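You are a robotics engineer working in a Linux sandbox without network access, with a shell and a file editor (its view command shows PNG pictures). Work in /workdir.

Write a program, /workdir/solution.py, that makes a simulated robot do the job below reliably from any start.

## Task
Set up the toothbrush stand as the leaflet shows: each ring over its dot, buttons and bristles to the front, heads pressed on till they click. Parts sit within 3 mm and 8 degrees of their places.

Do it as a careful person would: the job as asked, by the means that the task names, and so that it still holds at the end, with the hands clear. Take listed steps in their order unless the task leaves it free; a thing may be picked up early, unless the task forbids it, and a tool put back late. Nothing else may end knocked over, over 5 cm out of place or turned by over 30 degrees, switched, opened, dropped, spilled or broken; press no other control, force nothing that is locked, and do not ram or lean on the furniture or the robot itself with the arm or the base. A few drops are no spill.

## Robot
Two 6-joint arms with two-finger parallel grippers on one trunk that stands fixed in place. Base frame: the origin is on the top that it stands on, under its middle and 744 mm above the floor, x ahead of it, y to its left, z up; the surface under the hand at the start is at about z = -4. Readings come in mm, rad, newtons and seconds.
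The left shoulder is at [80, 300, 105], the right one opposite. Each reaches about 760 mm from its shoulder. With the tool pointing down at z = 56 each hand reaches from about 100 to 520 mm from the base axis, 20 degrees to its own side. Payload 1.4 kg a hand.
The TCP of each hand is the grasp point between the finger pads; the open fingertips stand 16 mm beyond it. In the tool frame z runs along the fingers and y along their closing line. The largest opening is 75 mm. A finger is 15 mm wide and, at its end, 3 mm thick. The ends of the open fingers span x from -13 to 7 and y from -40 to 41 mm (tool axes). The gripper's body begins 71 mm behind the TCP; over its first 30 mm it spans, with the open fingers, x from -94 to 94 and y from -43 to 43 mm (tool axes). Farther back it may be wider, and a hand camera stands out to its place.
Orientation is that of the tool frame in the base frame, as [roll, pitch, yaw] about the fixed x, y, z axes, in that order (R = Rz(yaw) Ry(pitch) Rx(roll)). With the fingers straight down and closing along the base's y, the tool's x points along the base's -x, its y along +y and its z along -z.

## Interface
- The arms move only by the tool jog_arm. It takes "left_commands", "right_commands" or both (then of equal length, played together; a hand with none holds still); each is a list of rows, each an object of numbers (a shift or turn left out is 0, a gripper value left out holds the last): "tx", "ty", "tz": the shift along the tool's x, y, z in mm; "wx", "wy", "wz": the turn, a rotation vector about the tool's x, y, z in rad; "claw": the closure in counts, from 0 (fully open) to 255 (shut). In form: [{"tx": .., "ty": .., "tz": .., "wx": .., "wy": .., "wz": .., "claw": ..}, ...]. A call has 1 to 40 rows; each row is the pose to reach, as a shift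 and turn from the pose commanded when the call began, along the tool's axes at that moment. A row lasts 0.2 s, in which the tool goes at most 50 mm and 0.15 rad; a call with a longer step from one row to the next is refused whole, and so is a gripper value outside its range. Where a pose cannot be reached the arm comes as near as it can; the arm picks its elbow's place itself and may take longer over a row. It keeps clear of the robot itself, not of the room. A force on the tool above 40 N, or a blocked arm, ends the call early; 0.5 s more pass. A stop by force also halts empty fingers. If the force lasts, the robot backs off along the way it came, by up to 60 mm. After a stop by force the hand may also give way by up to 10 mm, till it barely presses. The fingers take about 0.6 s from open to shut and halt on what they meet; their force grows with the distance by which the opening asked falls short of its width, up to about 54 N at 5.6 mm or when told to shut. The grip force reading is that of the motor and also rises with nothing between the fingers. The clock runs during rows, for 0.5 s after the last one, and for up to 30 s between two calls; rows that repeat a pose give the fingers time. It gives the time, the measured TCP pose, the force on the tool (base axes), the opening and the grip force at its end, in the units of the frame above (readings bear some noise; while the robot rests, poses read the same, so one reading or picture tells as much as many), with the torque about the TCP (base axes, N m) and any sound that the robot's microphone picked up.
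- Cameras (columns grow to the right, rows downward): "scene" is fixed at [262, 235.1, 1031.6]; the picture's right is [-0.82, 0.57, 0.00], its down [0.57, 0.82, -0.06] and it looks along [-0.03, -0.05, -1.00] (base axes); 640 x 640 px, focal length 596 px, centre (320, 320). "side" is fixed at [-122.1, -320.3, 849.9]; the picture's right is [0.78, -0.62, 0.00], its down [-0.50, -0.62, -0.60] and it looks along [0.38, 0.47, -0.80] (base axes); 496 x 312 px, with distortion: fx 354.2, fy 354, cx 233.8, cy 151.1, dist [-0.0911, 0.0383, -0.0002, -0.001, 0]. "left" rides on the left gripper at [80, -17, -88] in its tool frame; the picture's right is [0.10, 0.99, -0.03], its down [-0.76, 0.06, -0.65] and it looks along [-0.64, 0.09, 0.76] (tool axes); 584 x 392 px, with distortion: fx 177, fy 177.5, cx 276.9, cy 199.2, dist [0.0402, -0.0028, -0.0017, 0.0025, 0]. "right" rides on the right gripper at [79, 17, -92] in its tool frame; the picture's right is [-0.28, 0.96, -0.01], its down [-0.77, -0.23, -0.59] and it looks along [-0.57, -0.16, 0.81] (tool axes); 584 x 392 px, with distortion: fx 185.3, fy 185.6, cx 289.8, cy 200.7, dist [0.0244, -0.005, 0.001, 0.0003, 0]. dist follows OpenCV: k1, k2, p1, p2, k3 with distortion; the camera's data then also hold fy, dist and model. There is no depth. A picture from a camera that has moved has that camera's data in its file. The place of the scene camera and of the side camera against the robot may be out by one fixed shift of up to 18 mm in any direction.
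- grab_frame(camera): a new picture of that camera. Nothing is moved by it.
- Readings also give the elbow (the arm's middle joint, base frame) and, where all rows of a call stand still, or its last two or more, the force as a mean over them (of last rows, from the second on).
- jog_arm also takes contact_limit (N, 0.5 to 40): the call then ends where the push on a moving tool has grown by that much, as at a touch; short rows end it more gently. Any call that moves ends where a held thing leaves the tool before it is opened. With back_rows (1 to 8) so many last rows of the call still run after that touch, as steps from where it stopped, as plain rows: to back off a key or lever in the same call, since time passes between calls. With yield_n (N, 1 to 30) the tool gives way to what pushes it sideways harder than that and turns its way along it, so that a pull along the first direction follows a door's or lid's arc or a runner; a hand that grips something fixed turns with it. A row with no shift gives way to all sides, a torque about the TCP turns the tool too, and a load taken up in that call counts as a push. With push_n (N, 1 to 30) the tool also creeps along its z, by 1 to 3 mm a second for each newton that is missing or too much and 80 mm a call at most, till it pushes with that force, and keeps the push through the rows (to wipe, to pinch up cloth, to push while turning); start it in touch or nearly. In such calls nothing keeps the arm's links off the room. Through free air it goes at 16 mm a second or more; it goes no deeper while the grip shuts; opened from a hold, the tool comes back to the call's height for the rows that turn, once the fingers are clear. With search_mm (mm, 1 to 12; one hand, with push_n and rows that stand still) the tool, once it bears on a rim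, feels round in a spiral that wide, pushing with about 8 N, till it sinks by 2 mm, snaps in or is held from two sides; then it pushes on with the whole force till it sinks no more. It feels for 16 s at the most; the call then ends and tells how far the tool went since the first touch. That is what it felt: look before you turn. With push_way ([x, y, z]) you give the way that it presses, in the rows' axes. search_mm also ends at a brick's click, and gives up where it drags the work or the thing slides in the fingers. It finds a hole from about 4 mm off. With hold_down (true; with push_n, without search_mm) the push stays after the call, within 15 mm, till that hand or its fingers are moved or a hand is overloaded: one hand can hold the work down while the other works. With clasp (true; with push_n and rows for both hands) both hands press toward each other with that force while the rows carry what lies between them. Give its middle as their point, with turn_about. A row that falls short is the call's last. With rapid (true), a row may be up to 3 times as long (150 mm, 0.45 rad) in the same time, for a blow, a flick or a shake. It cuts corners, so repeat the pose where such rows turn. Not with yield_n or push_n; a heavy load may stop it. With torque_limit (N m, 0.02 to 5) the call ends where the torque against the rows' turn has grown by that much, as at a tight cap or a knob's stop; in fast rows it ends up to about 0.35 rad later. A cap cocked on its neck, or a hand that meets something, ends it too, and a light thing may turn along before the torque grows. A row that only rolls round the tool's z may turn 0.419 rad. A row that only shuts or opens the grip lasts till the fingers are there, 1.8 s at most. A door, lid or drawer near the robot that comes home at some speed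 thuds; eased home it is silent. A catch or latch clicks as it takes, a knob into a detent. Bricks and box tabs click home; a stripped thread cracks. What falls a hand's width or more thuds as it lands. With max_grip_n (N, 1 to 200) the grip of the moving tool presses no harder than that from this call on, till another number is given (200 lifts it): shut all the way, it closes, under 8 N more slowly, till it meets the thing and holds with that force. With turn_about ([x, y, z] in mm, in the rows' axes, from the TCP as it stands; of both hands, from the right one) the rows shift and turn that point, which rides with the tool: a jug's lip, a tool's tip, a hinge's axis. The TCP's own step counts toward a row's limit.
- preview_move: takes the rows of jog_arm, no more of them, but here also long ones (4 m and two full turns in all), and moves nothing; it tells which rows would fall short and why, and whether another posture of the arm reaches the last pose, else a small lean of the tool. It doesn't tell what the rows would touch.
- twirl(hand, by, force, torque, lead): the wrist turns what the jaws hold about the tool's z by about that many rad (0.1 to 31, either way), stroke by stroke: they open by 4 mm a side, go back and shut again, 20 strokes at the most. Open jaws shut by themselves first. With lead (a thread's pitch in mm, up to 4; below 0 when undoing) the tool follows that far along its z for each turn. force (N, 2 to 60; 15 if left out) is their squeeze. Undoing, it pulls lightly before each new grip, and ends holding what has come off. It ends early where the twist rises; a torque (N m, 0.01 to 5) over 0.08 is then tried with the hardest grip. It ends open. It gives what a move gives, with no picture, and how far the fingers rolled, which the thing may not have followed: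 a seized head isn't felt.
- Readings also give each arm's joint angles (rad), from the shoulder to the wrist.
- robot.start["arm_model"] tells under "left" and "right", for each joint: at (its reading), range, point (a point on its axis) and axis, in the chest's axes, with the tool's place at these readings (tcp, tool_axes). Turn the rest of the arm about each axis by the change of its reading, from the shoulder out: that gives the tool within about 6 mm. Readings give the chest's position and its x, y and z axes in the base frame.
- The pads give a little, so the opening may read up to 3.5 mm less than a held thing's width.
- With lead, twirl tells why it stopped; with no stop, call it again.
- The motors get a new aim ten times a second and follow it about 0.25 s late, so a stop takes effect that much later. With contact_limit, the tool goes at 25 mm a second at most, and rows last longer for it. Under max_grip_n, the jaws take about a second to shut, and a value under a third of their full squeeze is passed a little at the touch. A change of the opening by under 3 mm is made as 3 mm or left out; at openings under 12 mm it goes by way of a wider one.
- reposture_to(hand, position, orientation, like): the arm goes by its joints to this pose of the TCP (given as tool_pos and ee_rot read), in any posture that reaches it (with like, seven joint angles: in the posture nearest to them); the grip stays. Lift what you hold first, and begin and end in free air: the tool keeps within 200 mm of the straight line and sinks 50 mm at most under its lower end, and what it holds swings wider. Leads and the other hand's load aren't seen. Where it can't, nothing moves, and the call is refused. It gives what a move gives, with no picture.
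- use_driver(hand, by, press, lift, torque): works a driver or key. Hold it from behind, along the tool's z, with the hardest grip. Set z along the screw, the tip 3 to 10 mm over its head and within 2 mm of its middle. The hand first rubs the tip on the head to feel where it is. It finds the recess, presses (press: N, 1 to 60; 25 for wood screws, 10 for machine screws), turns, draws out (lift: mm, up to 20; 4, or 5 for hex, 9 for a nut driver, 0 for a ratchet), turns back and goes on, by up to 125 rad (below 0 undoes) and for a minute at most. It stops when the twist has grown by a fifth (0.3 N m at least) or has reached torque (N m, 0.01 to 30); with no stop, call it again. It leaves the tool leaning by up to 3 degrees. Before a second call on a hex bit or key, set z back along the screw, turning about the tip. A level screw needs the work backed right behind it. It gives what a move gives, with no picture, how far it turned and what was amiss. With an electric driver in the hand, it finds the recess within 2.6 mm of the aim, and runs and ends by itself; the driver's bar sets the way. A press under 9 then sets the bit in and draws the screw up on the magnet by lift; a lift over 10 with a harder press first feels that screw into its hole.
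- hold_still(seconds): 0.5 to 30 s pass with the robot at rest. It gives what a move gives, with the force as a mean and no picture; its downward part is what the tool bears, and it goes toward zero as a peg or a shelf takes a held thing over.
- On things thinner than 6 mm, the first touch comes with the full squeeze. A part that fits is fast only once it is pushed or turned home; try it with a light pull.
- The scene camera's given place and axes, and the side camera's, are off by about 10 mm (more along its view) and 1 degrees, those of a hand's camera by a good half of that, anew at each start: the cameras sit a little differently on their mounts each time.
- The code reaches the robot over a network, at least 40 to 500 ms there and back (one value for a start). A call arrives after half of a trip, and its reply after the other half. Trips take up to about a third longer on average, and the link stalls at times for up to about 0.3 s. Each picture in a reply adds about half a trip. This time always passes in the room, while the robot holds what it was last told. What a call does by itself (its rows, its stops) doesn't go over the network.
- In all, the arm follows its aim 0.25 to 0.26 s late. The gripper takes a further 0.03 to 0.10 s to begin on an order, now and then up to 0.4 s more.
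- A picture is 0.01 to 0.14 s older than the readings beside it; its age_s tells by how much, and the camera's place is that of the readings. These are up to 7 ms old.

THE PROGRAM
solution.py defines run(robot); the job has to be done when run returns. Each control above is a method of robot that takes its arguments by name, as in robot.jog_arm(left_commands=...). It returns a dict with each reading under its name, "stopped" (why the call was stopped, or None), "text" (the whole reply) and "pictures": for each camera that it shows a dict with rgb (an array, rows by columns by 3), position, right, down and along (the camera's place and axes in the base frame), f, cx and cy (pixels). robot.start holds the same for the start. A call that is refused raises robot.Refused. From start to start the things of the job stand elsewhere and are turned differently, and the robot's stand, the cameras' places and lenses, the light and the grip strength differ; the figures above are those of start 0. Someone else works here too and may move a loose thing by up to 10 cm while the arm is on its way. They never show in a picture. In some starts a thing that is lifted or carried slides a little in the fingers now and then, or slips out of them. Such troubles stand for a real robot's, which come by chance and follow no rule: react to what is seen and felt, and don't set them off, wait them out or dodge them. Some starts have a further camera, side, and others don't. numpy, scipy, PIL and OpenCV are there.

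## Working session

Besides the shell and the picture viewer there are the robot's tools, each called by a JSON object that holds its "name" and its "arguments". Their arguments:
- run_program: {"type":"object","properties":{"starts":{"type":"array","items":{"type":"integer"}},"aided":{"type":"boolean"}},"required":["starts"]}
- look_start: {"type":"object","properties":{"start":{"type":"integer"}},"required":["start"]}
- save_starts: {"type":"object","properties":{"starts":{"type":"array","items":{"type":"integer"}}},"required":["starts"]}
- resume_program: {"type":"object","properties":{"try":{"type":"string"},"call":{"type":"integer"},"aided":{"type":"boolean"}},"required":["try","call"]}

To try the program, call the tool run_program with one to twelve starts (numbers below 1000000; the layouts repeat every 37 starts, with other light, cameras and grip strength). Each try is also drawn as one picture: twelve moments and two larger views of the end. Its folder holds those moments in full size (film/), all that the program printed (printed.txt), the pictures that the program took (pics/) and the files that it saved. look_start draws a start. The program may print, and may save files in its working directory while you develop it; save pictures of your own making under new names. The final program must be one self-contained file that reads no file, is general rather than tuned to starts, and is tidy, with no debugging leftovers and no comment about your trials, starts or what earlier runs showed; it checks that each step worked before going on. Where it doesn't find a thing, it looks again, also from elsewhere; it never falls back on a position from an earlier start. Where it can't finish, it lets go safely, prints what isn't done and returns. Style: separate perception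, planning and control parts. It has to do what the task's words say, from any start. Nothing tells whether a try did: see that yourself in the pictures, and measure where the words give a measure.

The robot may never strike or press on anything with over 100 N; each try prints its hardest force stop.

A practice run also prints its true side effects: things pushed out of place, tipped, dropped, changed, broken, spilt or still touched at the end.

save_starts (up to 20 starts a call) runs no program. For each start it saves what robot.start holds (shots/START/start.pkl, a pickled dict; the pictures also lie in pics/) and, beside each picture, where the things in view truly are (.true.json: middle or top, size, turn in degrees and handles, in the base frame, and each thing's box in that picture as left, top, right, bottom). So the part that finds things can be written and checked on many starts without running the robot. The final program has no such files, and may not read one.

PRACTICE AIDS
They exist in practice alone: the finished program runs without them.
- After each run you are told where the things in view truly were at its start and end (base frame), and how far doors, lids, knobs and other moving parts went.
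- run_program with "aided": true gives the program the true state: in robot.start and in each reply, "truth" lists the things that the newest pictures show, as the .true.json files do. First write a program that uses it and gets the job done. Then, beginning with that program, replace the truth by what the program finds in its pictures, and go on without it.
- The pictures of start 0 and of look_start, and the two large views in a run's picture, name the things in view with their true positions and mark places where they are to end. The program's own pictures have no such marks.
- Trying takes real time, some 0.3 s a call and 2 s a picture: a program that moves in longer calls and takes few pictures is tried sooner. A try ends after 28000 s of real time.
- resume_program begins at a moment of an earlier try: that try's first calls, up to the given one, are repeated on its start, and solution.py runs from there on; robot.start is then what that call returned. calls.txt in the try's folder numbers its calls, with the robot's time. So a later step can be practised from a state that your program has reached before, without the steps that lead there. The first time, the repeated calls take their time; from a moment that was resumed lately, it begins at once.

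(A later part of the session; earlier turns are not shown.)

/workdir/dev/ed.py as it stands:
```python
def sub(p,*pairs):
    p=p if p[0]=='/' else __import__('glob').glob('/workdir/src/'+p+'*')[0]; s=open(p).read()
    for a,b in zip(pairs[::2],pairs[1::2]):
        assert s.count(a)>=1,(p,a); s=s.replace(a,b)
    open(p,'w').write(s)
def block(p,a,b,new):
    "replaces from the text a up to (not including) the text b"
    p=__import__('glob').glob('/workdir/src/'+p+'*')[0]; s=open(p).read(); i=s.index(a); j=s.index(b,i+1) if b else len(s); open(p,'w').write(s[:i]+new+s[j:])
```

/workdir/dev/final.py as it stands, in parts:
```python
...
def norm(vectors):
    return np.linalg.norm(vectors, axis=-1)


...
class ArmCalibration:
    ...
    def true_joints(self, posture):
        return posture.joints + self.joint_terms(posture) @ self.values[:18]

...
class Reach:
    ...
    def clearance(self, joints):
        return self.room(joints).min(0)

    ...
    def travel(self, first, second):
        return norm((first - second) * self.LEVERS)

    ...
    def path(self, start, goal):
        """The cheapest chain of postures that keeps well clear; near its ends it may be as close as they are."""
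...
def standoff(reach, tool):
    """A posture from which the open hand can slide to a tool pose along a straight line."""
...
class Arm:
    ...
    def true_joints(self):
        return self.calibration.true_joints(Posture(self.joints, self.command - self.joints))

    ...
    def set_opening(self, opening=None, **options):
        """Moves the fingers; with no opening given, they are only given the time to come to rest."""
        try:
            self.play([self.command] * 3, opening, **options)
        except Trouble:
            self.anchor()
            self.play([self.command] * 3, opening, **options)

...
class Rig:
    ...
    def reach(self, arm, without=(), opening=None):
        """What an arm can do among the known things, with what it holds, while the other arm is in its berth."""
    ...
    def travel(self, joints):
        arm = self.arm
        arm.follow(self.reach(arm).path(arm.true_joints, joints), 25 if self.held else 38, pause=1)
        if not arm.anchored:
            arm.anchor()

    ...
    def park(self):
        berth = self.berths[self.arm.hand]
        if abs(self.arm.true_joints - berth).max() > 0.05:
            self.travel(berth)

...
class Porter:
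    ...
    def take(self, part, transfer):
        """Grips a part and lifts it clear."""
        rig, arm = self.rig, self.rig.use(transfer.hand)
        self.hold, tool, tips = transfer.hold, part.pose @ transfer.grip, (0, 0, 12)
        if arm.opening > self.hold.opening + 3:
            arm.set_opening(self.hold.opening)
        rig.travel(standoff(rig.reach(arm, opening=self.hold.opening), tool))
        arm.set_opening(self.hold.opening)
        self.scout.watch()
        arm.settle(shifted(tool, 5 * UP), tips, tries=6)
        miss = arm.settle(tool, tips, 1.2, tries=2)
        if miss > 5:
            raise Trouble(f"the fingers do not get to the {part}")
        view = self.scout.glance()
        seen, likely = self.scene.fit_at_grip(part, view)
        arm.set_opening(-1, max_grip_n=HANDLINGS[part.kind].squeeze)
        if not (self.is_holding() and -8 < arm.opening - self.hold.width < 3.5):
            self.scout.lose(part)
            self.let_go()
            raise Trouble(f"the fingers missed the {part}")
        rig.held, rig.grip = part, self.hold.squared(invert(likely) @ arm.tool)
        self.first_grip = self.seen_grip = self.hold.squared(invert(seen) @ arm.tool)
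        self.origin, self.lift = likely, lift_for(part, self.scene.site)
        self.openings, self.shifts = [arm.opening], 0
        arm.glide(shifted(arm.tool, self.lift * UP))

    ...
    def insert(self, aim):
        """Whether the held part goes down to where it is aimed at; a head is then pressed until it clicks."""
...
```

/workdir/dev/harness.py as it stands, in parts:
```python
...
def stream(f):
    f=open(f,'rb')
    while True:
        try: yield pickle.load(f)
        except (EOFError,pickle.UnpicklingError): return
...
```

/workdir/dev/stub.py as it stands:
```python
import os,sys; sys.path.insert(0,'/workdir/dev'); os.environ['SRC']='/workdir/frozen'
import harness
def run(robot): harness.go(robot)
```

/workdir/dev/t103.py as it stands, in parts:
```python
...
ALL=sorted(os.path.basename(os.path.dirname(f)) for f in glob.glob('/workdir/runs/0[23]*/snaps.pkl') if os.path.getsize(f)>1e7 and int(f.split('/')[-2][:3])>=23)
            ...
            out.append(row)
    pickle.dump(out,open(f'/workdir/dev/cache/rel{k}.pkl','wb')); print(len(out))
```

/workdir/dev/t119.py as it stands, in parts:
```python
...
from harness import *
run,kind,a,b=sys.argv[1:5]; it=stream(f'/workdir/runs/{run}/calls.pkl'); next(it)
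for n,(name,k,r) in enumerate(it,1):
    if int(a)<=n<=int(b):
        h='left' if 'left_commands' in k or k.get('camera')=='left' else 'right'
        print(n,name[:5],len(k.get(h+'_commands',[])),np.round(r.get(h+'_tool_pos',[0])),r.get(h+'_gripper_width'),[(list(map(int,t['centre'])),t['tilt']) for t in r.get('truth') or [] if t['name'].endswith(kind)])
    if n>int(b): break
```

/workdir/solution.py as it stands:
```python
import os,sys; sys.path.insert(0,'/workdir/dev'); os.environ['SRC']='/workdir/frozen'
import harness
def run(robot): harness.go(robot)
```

View /workdir/pics/a.png

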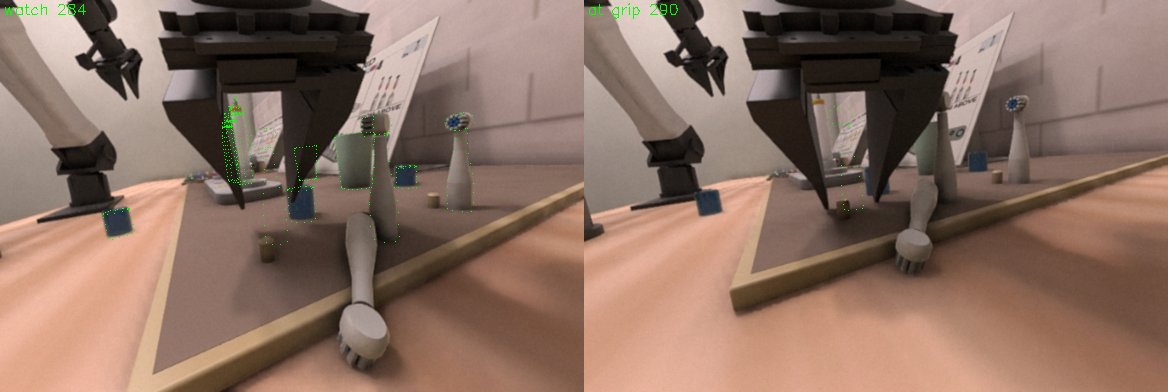

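```bash
cd /workdir/dev; cat > /tmp/e.py <<'E'
import sys; sys.path.insert(0,'/workdir/dev')
from ed import *
sub('65','''        if arm.opening > self.hold.opening + 3:
            arm.set_opening(self.hold.opening)
        rig.travel(standoff(rig.reach(arm, opening=self.hold.opening), tool))
        arm.set_opening(self.hold.opening)
''','''        opened = rig.reach(arm, opening=self.hold.opening)
        if opened.clearance(arm.true_joints[None])[0] < 4:
            rig.park()
        arm.set_opening(self.hold.opening)
        rig.travel(standoff(opened, tool))
''')
E
python /tmp/e.py; cat > t120.py <<'E'
"releases off the stand, and anything that moves while not held"
from t103 import *
for run in ALL[int(sys.argv[1])::2]:
    if int(run[:3])<26 or not os.path.exists(f'/workdir/runs/{run}/calls.pkl'): continue
    it=stream(f'/workdir/runs/{run}/calls.pkl'); next(it); prev=None
    for n,(name,k,r) in enumerate(it,1):
        if name!='jog_arm': continue
        h='left' if 'left_commands' in k else 'right'
        if prev and 'claw' in k[h+'_commands'][0] and 3<prev[h+'_gripper_width']<r[h+'_gripper_width']-5 and prev[h+'_gripper_force']>4:
            tp=np.array(prev[h+'_tool_pos']); c=[t for t in prev['truth'] if t['name'].split()[-1] in KN and norm(t['centre']-tp)<45]
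            if c and tp[2]<70:
                t=min(c,key=lambda t:norm(t['centre']-tp)); u=min([u for u in r['truth'] if u['name']==t['name']],key=lambda u:norm(np.subtract(u['centre'],t['centre'])))
                R=Rotation.from_euler('xyz',prev[h+'_ee_rot']).as_matrix()
                if t['name'].endswith('head') or abs(u['tilt']-t['tilt'])>10: print(run,n,t['name'],np.round(t['centre'],1),t['tilt'],'->',u['tilt'],(np.subtract(u['centre'],t['centre'])@R).round(),'z',R[2].round(2),'move',((r[h+'_tool_pos']-tp)@R).round(1))
        prev=r
E
(timeout 570 python t120.py 0 > o0.txt 2>&1 & timeout 570 python t120.py 1 >o1.txt 2>&1; wait); cat o0.txt o1.txt
```

```text
026_start2 420 brush head [ 454. -244.   36.] 1 -> 0 [ 0. -0.  1.] z [-0.    0.02 -1.  ] move [-0.  -0.1  0.1]
026_start56 419 brush head [ 351. -141.   36.] 0 -> 0 [-0. -1.  2.] z [-0.02  0.02 -1.  ] move [-0.  -0.1 -0. ]
027_start14 542 brush head [383. 249.  16.] 91 -> 92 [-0. -5.  3.] z [ 0.41 -0.03 -0.91] move [-0.4 -0.3  0.9]
027_start14 562 brush head [245. -64.  42.] 4 -> 4 [ 3. -0. -3.] z [-0.79 -0.   -0.61] move [ 0.7 -0.1  0.4]
027_start8 663 brush head [394. -82.  39.] 0 -> 0 [0. 0. 0.] z [-0.09  0.02 -1.  ] move [-0.2 -0.3  0.1]
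027_start8 801 brush head [275.  81.  12.] 91 -> 92 [-0.  0.  2.] z [-0.23  0.01 -0.97] move [0. 0. 0.]
027_start8 827 brush head [275.  83.  11.] 92 -> 92 [ 0. -0.  1.] z [-0.03  0.08 -1.  ] move [ 0.6 -0.1  1.6]
027_start8 853 brush head [275.  84.  10.] 91 -> 92 [0. 0. 0.] z [-0.03  0.08 -1.  ] move [ 0.  -0.2  1.8]
027_start8 898 brush head [274.  85.  11.] 93 -> 92 [ 0. -0.  1.] z [-0.03  0.08 -1.  ] move [0.  0.4 0.2]
027_start8 923 brush head [273.  83.  39.] 2 -> 1 [-1. -1. -1.] z [ 0.69 -0.09 -0.71] move [-0.1 -0.  -0.2]
027_start8 1169 mint rinsing cup [261.  68.  48.] 88 -> 65 [ 4. 18. 11.] z [-0.07  0.01 -1.  ] move [ 0.2  0.  -0. ]
028_start19 504 brush head [ 337. -141.   36.] 0 -> 0 [-0. -0.  2.] z [ 0.    0.02 -1.  ] move [-0.1  0.2  0. ]
028_start30 415 brush head [ 366. -231.   44.] 0 -> 0 [ 0. -1.  1.] z [ 0.01 -0.03 -1.  ] move [0.2 0.2 0.8]
028_start30 480 brush head [ 364. -244.   43.] 1 -> 0 [0. 0. 0.] z [ 0.8   0.01 -0.61] move [-1.5  0.5  0.8]
030_start63 356 brush head [246. -50.  38.] 0 -> 0 [0. 0. 0.] z [-0.25 -0.   -0.97] move [1.4 0.3 1. ]
030_start63 445 brush head [ 333. -145.   38.] 0 -> 15 [ 3.  3. -2.] z [-0.52  0.01 -0.86] move [-0.1 -0.2  0.6]
031_start37 382 brush head [ 229. -125.   42.] 0 -> 0 [0. 0. 0.] z [ 0.    0.01 -1.  ] move [ 0.4 -0.   1.1]
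031_start37 427 brush head [ 231. -124.   14.] 91 -> 88 [-0.  1.  2.] z [ 0.  0. -1.] move [ 0.1 -0.1  2.1]
031_start37 451 brush head [ 427. -228.   45.] 1 -> 0 [-2. -0.  2.] z [ 0.66  0.   -0.75] move [-0.  -0.3  0.3]
031_start39 423 brush head [ 440. -213.   39.] 0 -> 0 [ 0. -0.  4.] z [-0.11  0.02 -0.99] move [0.3 0.1 0.2]
031_start54 410 brush head [232. -34.  42.] 0 -> 0 [0. 0. 0.] z [-0.13  0.05 -0.99] move [ 0.7 -0.   0.3]
032_start55 321 brush head [260. -67.  37.] 0 -> 89 [40. 14. 24.] z [-0.1   0.03 -0.99] move [ 0.2 -0.1  1. ]
032_start55 365 brush head [ 335. -127.   36.] 1 -> 0 [0. 0. 0.] z [-0.23 -0.   -0.97] move [-0.3 -0.4 -0. ]
032_start55 437 brush head [ 337. -123.    9.] 90 -> 89 [0. 1. 0.] z [ 0.34  0.01 -0.94] move [0.4 0.1 0. ]
032_start55 459 brush head [ 337. -124.   10.] 90 -> 89 [-0. -0.  1.] z [ 0.34  0.01 -0.94] move [-0.3 -0.2  0.4]
032_start55 481 brush head [261. -65.  36.] 1 -> 0 [0. 0. 0.] z [ 0.65 -0.04 -0.76] move [-1.   1.5  1.6]
032_start55 567 brush head [ 334. -126.   11.] 93 -> 88 [-1.  0.  2.] z [-0.03  0.   -1.  ] move [-0.7  0.2 -0.5]
032_start55 593 brush head [ 336. -124.   37.] 0 -> 0 [-1. -0.  1.] z [ 0.6  0.  -0.8] move [-0.  -0.2  0.1]
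032_start58 421 brush head [ 349. -187.   36.] 0 -> 0 [0. 0. 0.] z [-0.23 -0.01 -0.97] move [ 0.  -0.2 -0. ]
027_start4 440 brush head [ 396. -258.   16.] 91 -> 92 [  1. -12.   1.] z [-0.19 -0.04 -0.98] move [-0.1 -0.4  0.7]
027_start4 463 brush head [ 396. -259.   18.] 92 -> 92 [-0.  0.  3.] z [ 0.11 -0.02 -0.99] move [ 0.3 -0.3  0.6]
027_start4 484 brush head [ 319. -125.   16.] 90 -> 92 [0. 0. 1.] z [-0.48 -0.02 -0.88] move [-0.4  3.7 -0.2]
027_start4 505 brush head [ 395. -260.   16.] 94 -> 92 [ 0. -0.  1.] z [-0.49  0.01 -0.87] move [0.7 0.1 0.4]
027_start4 526 brush head [ 396. -260.   17.] 94 -> 92 [-1.  0.  2.] z [ 0.29 -0.01 -0.96] move [-0.1 -0.2  0.2]
027_start4 548 brush head [ 396. -259.   44.] 1 -> 0 [-2. -1.  1.] z [ 0.65 -0.01 -0.76] move [-0.6 -0.8  0.5]
027_start7 515 brush head [167. -64.  42.] 0 -> 0 [0. 0. 0.] z [ 0.24 -0.02 -0.97] move [-0.   0.2  0.2]
027_start7 618 brush head [365. 248.  42.] 0 -> 0 [0. 0. 0.] z [ 0.6  -0.01 -0.8 ] move [-0.   0.2 -0. ]
027_start7 689 brush head [172. -65.  42.] 1 -> 0 [ 1. -0. -0.] z [-0.02  0.03 -1.  ] move [-0.3 -0.1  1.1]
028_start18 575 brush head [260. -66.  37.] 1 -> 0 [-1.  0.  1.] z [ 0.66 -0.06 -0.75] move [-0.4  0.6  0.7]
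028_start21 437 brush head [ 351. -187.    9.] 90 -> 92 [0. 0. 2.] z [-0.23 -0.01 -0.97] move [ 0.1 -0.1  0.1]
028_start21 463 brush head [ 350. -185.   36.] 1 -> 0 [0. 0. 0.] z [ 0.65 -0.   -0.76] move [-1.4 -0.4  1.4]
028_start24 431 brush head [ 347. -406.   40.] 0 -> 0 [0. 0. 0.] z [-0.25 -0.02 -0.97] move [-0.1  0.2  0. ]
030_start54 393 brush head [222. -33.  42.] 1 -> 0 [0. 0. 0.] z [-0.05 -0.05 -1.  ] move [-0.4 -1.1  1.1]
030_start54 468 brush head [223. -32.  42.] 2 -> 1 [-2.  0.  1.] z [-0.49  0.05 -0.87] move [ 0.6  4.6 -0.7]
031_start40 453 brush head [ 290. -125.   44.] 0 -> 0 [0. 0. 0.] z [-0.32  0.07 -0.94] move [0.9 0.5 1.1]
031_start63 371 brush head [254. -53.  38.] 11 -> 90 [ 22. -20.  34.] z [ 0.2   0.02 -0.98] move [-0.7 -0.8  0.2]
031_start63 490 brush head [245. -50.  38.] 0 -> 0 [1. 1. 1.] z [ 0.65 -0.08 -0.75] move [-0.9  1.2  1.4]
032_start48 454 brush head [ 288. -141.   41.] 0 -> 0 [0. 0. 0.] z [-0.76  0.09 -0.64] move [ 0.1 -0.1  0.9]
032_start51 315 brush head [244. -64.  42.] 0 -> 0 [-0. -1.  0.] z [-0.21 -0.01 -0.98] move [0.3 0.2 0.7]
032_start57 379 brush head [245. -54.  43.] 0 -> 0 [ 0. -0.  1.] z [-0.21  0.01 -0.98] move [-0.1  0.4  0. ]
032_start57 452 brush head [244. -53.  45.] 0 -> 0 [ 0. -0.  3.] z [-0.11  0.01 -0.99] move [ 0.6 -0.1  1.7]
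```

```bash
cd /workdir && python dev/build.py && cat dev/freeze.sh && cat dev/ev.sh && wc -l src/*.py
```

```text
unused []
undefined []
lines 2865 long []
cd /workdir; rm -rf frozen /tmp/stop; cp -r src frozen; cp dev/stub.py solution.py; [ -n "$1" ] && sed -i "s/go(robot)/go(robot,$1)/" solution.py; cat solution.py | tail -1
cd /workdir/runs; for r in $@; do echo "$r: $(grep -a PRINT $r/log.txt | sed -e 's/PRINT //; s/the .* arm was stopped.*held thing.*/SLIP/; s/the .* arm was stopped.*INJ.*/DROP/; s/the part cannot be gripped where it is/NOGRIP/; s/ (\(.\)[a-z]*): /.\1 /; s/the .* has slid.*/SLID/; s/the [a-z]* *\([a-z]*\) seems to have been moved/MOVED-\1/; s/the .* is not where it should be/GONE/; s/the part is not in sight/UNSEEN/; s/the .* does not go down/JAM/; s/ \(white\|blue\|mint\|pink\|teal\|yellow\) / /' | cut -c1-70 | awk '{k=$2$3$4$5; if(k!=p) printf "%s; ", $0; else printf "+"; p=k}')"; done
   213 src/00_base.py
   155 src/05_things.py
    87 src/10_robot_shape.py
   278 src/20_camera.py
    86 src/21_colour.py
    93 src/22_edges.py
   402 src/24_find.py
   200 src/26_scene.py
   210 src/30_plan.py
   278 src/32_grips.py
   263 src/50_arm.py
   236 src/60_scout.py
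   215 src/65_porter.py
   173 src/70_job.py
  2889 total
```

```bash
cd /workdir && python dev/build.py go && cp solution.py dev/solution_033.py && wc solution.py && cat src/65_porter.py src/70_job.py
```

```text
unused []
undefined []
lines 2865 long []
  2865  16603 145897 solution.py


# ======================================================================================
# Control: moving parts
# ======================================================================================

class Porter:
    """Takes parts, carries them and sets them down."""

    NUDGES = ((0, 0), (-2.5, 0), (2.5, 0), (0, 2.3), (0, -2.3), (-4.5, 0), (4.5, 0))
    JAM = np.array([6.0, 6.0, 4.5])
    SWINGS, CLEAR_GAIN = np.linspace(-0.35, 0.35, 11), 0.17

    def __init__(self, rig, scout):
        self.rig, self.scout, self.scene = rig, scout, scout.scene
        self.hold = self.origin = self.lift = self.first_grip = self.seen_grip = None
        self.openings, self.shifts, self.clicked = [], 0, []
        self.half_on = self.upside_down = None

    def is_holding(self):
        return 1.5 < self.rig.arm.opening < self.hold.width + 5

    def take(self, part, transfer):
        """Grips a part and lifts it clear."""
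        rig, arm = self.rig, self.rig.use(transfer.hand)
        self.hold, tool, tips = transfer.hold, part.pose @ transfer.grip, (0, 0, 12)
        opened = rig.reach(arm, opening=self.hold.opening)
        if opened.clearance(arm.true_joints[None])[0] < 4:
            rig.park()
        arm.set_opening(self.hold.opening)
        rig.travel(standoff(opened, tool))
        self.scout.watch()
        arm.settle(shifted(tool, 5 * UP), tips, tries=6)
        miss = arm.settle(tool, tips, 1.2, tries=2)
        if miss > 5:
            raise Trouble(f"the fingers do not get to the {part}")
        view = self.scout.glance()
        debug("at grip", [view], self.scene, part, miss, arm.force)
        seen, likely = self.scene.fit_at_grip(part, view)
        arm.set_opening(-1, max_grip_n=HANDLINGS[part.kind].squeeze)
        debug("gripped", arm.opening, self.hold.width, arm.force)
        if not (self.is_holding() and -8 < arm.opening - self.hold.width < 3.5):
            self.scout.lose(part)
            self.let_go()
            raise Trouble(f"the fingers missed the {part}")
        rig.held, rig.grip = part, self.hold.squared(invert(likely) @ arm.tool)
        self.first_grip = self.seen_grip = self.hold.squared(invert(seen) @ arm.tool)
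        self.origin, self.lift = likely, lift_for(part, self.scene.site)
        self.openings, self.shifts = [arm.opening], 0
        arm.glide(shifted(arm.tool, self.lift * UP))
        debug("lifted", rig.track_held(), part, arm.opening)

    def feel_grip(self):
        """Makes sure that the part is still held. Returns whether a tapered part has slid, as the opening tells."""
        if not self.is_holding():
            raise Trouble(f"the {self.rig.held} has slipped out")
        return self.rig.held.kind.keyed and abs(self.rig.arm.opening - self.openings[-1]) > 0.5

    def check_grip(self, view, gain=CLEAR_GAIN):
        """Whether the part has moved in the fingers, by their opening or by a fit that gains enough; notes its place."""
        rig, part, slid = self.rig, self.rig.held, self.feel_grip()
        self.openings.append(rig.arm.opening)
        slides = self.hold.slides(self.openings[0] - self.openings[-1])
        still = self.scene.fit_in_hand(part, self.seen_grip, view, self.hold.point)
        best = self.scene.fit_in_hand(part, self.first_grip, view, self.hold.point, slides, self.SWINGS)
        moved = slid or best.seen > 0.3 and best.proof > max(still.proof + gain, 0.7)
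        debug("in hand", [view], self.scene, best, still.proof, best.proof, best.seen, slid, moved)
        if moved:
            self.shifts += slid or norm((best.pose - still.pose)[:3, 3]) > 6
            rig.grip = self.seen_grip = self.hold.squared(invert(best.pose) @ view.tool)
            rig.track_held()
        return moved

    def trust_grip(self):
        """Makes sure that the held part has not slid too often or too far to be put in its seat."""
        part = self.rig.held
        if self.feel_grip():
            self.check_grip(self.scout.glance())
        if self.shifts > {HEAD: 0, HANDLE: 1}.get(part.kind, 3) or self.openings[0] - self.openings[-1] > 4:
            raise Trouble(f"the {part} has slid in the fingers")

    def hover(self, goal, height):
        """Carries the held part to above a goal. A long part comes down from higher up, in case it has slid."""
        rig, arm = self.rig, self.rig.arm
        extras = np.linspace(SLIDE * rig.held.kind.keyed, 0, 5)
        postures = arm.calibration.joints_for(shifted(goal @ rig.grip, (height + extras)[:, None] * UP))
        good = (arm.calibration.slack(postures) > 0.03) & (rig.reach(arm).clearance(postures) > 0) | (extras == 0)
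        rig.travel(postures[good.argmax()])
        if self.feel_grip():
            self.check_grip(self.scout.glance())
        if extras[good.argmax()]:
            arm.glide(shifted(goal @ rig.grip, height * UP))

    def lower(self, goal, plunge, entry=np.zeros(3)):
        """Lowers the held part step by step. Where it is held up, the hand eases off and that height is returned."""
        arm, foot = self.rig.arm, invert(self.rig.grip)[:3, 3]
        steps = max(int(plunge / 9.5), plunge > 6) + 2
        heights = np.r_[plunge + 8, plunge + 2.5, np.linspace(plunge - 2, -0.5, steps)[plunge < 3:]]
        for step, height in enumerate(heights):
            aim = shifted(goal @ self.rig.grip, height * UP + entry * (height > plunge / 2))
            arm.glide(aim, 6, foot)
            if step == 1:
                arm.settle(aim, foot, tries=5)
            miss = apply(arm.tool, foot) - apply(aim, foot)
            debug("   lower", height, miss, arm.force)
            if norm(np.maximum(miss, [-99, -99, 0]) * [step > 0, step > 0, 1] / self.JAM) > 1:
                arm.glide(shifted(aim, miss[2] * UP), 6, foot)
                return height + miss[2]
        return 0.0

    def set_down(self, pose, lift=HOVER):
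        self.hover(pose, lift)
        if self.shifts:
            self.check_grip(self.scout.glance(), 0.05)
        self.lower(shifted(pose, -2 * bool(self.shifts) * UP), lift - HOVER)
        self.let_go()

    def sight(self, goal, view):
        """A seat as a picture from above shows it, and the direction of that view."""
        part = self.rig.held
        view.doubt, foot = 0.05, part.pose[:3, 3]
        debug("hover", [view], self.scene, part, self.rig.arm.opening)
        fit = self.scene.fit_stand([view], foot, part)
        if fit.support < 0.4 and self.scene.site not in self.scout.cleared:
            raise Trouble("the stand seems to have been moved")
        shift, ray = (apply(fit.pose, foot) - foot) * (fit.support >= 0.4), unit(foot - view.eye)
        debug("   target", fit.support, fit.seen, shift, shift @ ray)
        return shifted(goal, credible(shift, ray)), heading(ray)

    def insert(self, aim):
        """Whether the held part goes down to where it is aimed at; a head is then pressed until it clicks."""
        part, arm = self.rig.held, self.rig.arm
        handling, loose = HANDLINGS[part.kind], SNAP_TRAVEL * (part.kind is HEAD)
        aim, front = shifted(aim, loose * UP), self.scene.site.pose[:3, 0]
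        if self.lower(aim, handling.plunge - loose, handling.entry * front) > handling.catch:
            return False
        debug("down", [self.scout.glance()], self.scene, part)
        if part.kind is not HEAD:
            return True
        clicked, depth = arm.press_down(aim @ self.rig.grip, HARDEST_PUSH + 6 * (part is self.half_on))
        self.half_on = part if not clicked and 1.5 < depth < 1.5 * SNAP_TRAVEL else None
        if self.half_on:
            raise Trouble(f"the {part} is on its shaft, but has not clicked")
        self.clicked += [part] * clicked
        return clicked

    def seat(self, goal):
        """Puts the held part in its seat. Where that fails, it is lifted and tried again a little aside.

        A head is lifted so little that a handle which clings to it stays in its socket.
        """
        rig, part = self.rig, self.rig.held
        height, nudges = HANDLINGS[part.kind].plunge + HOVER, list(self.NUDGES)
        self.trust_grip()
        self.hover(goal, height)
        view = self.scout.glance()
        self.check_grip(view)
        goal, direction = self.sight(goal, view)
        for count in range(len(nudges)):
            self.trust_grip()
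            if self.insert(shifted(goal, rot_z(direction) @ np.r_[nudges[0], 0])):
                return self.let_go()
            debug("jam", [self.scout.glance()], self.scene, part)
            rig.arm.glide(shifted(goal @ rig.grip, (height - 7 * (part.kind is HEAD)) * UP))
            if not self.check_grip(self.scout.glance(), -0.1 if part.kind is CUP else self.CLEAR_GAIN) or count:
                nudges.pop(0)
        self.upside_down = part if part.kind is COVER else None
        raise Trouble(f"the {part} does not go down")

    def let_go(self):
        """Opens the fingers and draws the hand back."""
        rig, arm = self.rig, self.rig.arm
        rig.track_held()
        rig.held = None
        arm.set_opening(self.hold.opening)
        self.draw_back()

    def draw_back(self):
        arm, reach = self.rig.arm, self.rig.reach(self.rig.arm)
        if reach.clearance(arm.true_joints[None])[0] < 16:
            arm.glide(arm.calibration.tool_at(standoff(reach, arm.tool)))

    def lift_out(self):
        """Lifts the held part's foot straight up; where the wrist would run out of reach, the part is tipped about it."""
        arm, part = self.rig.arm, self.rig.held
        foot = part.pose[:3, 3]
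        hinge = unit(np.cross(foot - arm.kinematics.base, UP))
        tools = np.array([shifted(turned_about(foot, tip * hinge) @ arm.tool, HANDLINGS[part.kind].plunge * UP)
                          for tip in (0, 0.08, 0.16, 0.3)])
        ease = np.minimum(arm.calibration.slack(arm.calibration.joints_for(tools)), 0.02)
        arm.glide(tools[ease.argmax()], point=unapply(arm.tool, foot))

    def put_back(self):
        """Returns the held part to where it was taken, or stands it on open floor if it is not held as planned."""
        rig, part, reach = self.rig, self.rig.held, self.rig.reach(self.rig.arm)
        if reach.clearance(rig.arm.true_joints[None])[0] < 4:
            self.lift_out()
        amiss = part is self.upside_down or self.shifts and part is not self.half_on
        stance = free_stance(part, rig.grip, replace(reach, load=None)) if amiss else None
        if stance is None:
            self.set_down(self.origin, self.lift)
        else:
            self.set_down(stance)
        if part is self.upside_down:
            part.pose, self.upside_down = end_for_end(part).pose, None

    def abandon(self):
        """Lowers the held part where it is, as far as there is room, and lets go."""
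        arm = self.rig.arm
        poses = shifted(arm.tool, -np.arange(0, 300, 3)[:, None] * UP)
        free = np.logical_and.accumulate(self.rig.reach(arm).clearance(arm.calibration.joints_for(poses[1:])) > 0)
        with contextlib.suppress(Trouble):
            arm.glide(poses[free.sum()])
        with contextlib.suppress(Trouble):
            self.let_go()


# ======================================================================================
# Control: the job
# ======================================================================================

class Job:
    """Brings the parts to their places, step by step."""

    ROUNDS, TRIES_A_ROUND = 3, 4

    def __init__(self, rig, scout):
        self.rig, self.scout, self.scene = rig, scout, scout.scene
        self.porter = Porter(rig, scout)
        self.places = leaflet_places(self.scene.site, self.scene.parts)
        self.shunned = []

    def plan(self, part, place, accepts=None, without=(), hindered=None):
        reaches = {hand: self.rig.reach(arm, [part, *without]) for hand, arm in self.rig.arms.items()}
        return plan_transfer(part, self.scene.site.spot(place.spot), reaches, accepts, self.shunned, hindered)

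    def accepts(self, hand, postures):
        return self.rig.use(hand).accepts(postures)

    def loose_parts(self, place):
        seated = [other.occupant(self.scene) for other in self.places]
        return [part for part in self.scene.parts if place.takes(part) and part not in seated]

    def choose(self, place):
        """The loose part that is the easiest to bring to a place."""
        if not self.loose_parts(place):
            self.scout.search((place.kind, place.colour), self.scene.site.pose[:3, 3], 800)
        if not self.loose_parts(place):
            place.tries += self.TRIES_A_ROUND
            raise Trouble("the part is not in sight")
        return min(self.loose_parts(place), key=lambda part: getattr(self.plan(part, place), "cost", np.inf))

    def verify(self, place, part):
        """Whether a part is down and upright in its place and, if it can still be turned, faces the front.

        Whether a head is down is told by its click, unless the pictures plainly say otherwise.
        """
        seat = self.scene.site.spot(place.spot)
        score = self.scout.inspect(part, seat)
        error = invert(seat) @ part.pose
        turn = heading(error[:3, 0]) * part.kind.keyed
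        debug("verify", str(place), error[:3, 3], np.degrees(turn))
        if part.kind is HEAD:
            clicked = part in self.porter.clicked
            down = error[2, 3] < (5 if clicked else 1.5) if score > Scene.SURE else clicked
        else:
            down = error[2, 3] < 4 and norm(error[:3, 3]) < 6 and error[2, 2] > np.cos(0.1)
        if not down:
            return False
        part.pose = seat @ make_pose(rot_z(turn))
        return part.kind is not HANDLE or abs(turn) < np.radians(4 if place.tries < 6 else 6.5)

    def make_room(self, part, place):
        """Moves the nearest loose part away from one that cannot be gripped because of its neighbours."""
        neighbours = [(other, home) for home in self.places for other in self.loose_parts(home)
                      if other is not part and norm(other.middle - part.middle) < 140]
        if not neighbours or not self.plan(part, place, self.accepts, [other for other, _ in neighbours]):
            return False
        for other, home in sorted(dict(neighbours).items(), key=lambda row: norm(row[0].middle - part.middle)):
            self.scout.study(other)
            transfer = self.plan(other, home, self.accepts, hindered=part)
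            if transfer:
                debug("plan", "room", str(other), transfer.hand, transfer.cost)
                self.porter.take(other, transfer)
                self.porter.set_down(transfer.goal)
                return True
        return False

    def advance(self, place):
        """Checks what is in a place, or brings a part one move nearer to being right there."""
        part = place.occupant(self.scene)
        if part is None:
            part = self.choose(place)
            self.scout.study(part)
        elif self.verify(place, part):
            place.done, self.scout.cleared = True, []
            return
        transfer = self.plan(part, place, self.accepts)
        if transfer is None:
            if self.make_room(part, place):
                return
            place.tries += 1
            raise Trouble("the part cannot be gripped where it is")
        debug("plan", str(place), transfer.hand, transfer.cost, transfer.to_seat)
        self.porter.take(part, transfer)
        if transfer.to_seat:
            self.porter.seat(transfer.goal)
        else:
            self.porter.set_down(transfer.goal)

    def recover(self, place):
        """Frees the hand after a step went wrong, and finds out what has changed."""
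        self.rig.arm.set_opening()
        self.rig.track_held()
        part, porter, seat = self.rig.held, self.porter, self.scene.site.spot(place.spot)
        if part is None:
            porter.draw_back()
        elif not porter.is_holding():
            self.trace_fallen(part, seat)
        elif norm((part.pose - seat)[:3, 3]) < (HOVER if part is porter.half_on else HANDLINGS[part.kind].catch):
            porter.let_go()
        else:
            porter.put_back()
            self.scout.locate_stand()
        self.scout.catch_up()

    def trace_fallen(self, part, seat):
        """A part that has slipped out counts as lost, unless it plainly shows to have dropped into its seat."""
        self.rig.held = None
        if norm((part.pose - seat)[:2, 3]) > 40:
            self.scout.lose(part)
            self.porter.let_go()
        else:
            part.pose = make_pose(rot_z(heading(part.pose[:3, 0])), seat[:3, 3])
            self.porter.let_go()
            self.scout.inspect(part, seat, Scene.SURE)

    def attempt(self, place):
        """Tries to advance a place, and to recover where that goes wrong."""
        place.tries += 1
        for step in (self.advance, self.recover, self.recover, self.recover):
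            try:
                return step(place)
            except Trouble as trouble:
                print(f"{place}: {trouble}")
                self.shunned.append(self.rig.arm.tool)
        if self.rig.held:
            self.porter.abandon()

    def work(self):
        for kind, rounds in itertools.product(STEPS, range(1, self.ROUNDS + 1)):
            for place in self.places:
                while (place.kind is kind and not place.done and place.tries < rounds * self.TRIES_A_ROUND
                       and all(other.done for other in place.below)):
                    self.attempt(place)

    def review(self):
        """Looks at the whole stand once more; the topmost parts that do not show count as not done."""
        views = self.scout.look_around(self.scene.site.spot(130 * UP)[:3, 3], 110, [UP] * 3, distance=240)
        debug("review", views, self.scene)
        amiss = [part for view in views for part in self.scene.out_of_place(view)]
        for place in self.places:
            if place.kind in (COVER, CUP) and place.occupant(self.scene) in amiss:
                debug("amiss", str(place))
                place.done = False

    def finish(self):
        """Does the job, and returns the places that are not done."""
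        self.work()
        with contextlib.suppress(Trouble):
            self.review()
        self.work()
        return [place for place in self.places if not place.done]


def run(robot):
    rig = Rig(robot)
    scout = Scout(rig)
    try:
        rig.unfold()
        scout.survey()
    except Trouble as trouble:
        print(f"Nothing is done: {trouble}.")
        return
    left_over = Job(rig, scout).finish()
    with contextlib.suppress(Trouble):
        rig.park()
    print("Not done: " + ", ".join(map(str, left_over)) + "." if left_over else "The toothbrush stand is set up.")
```

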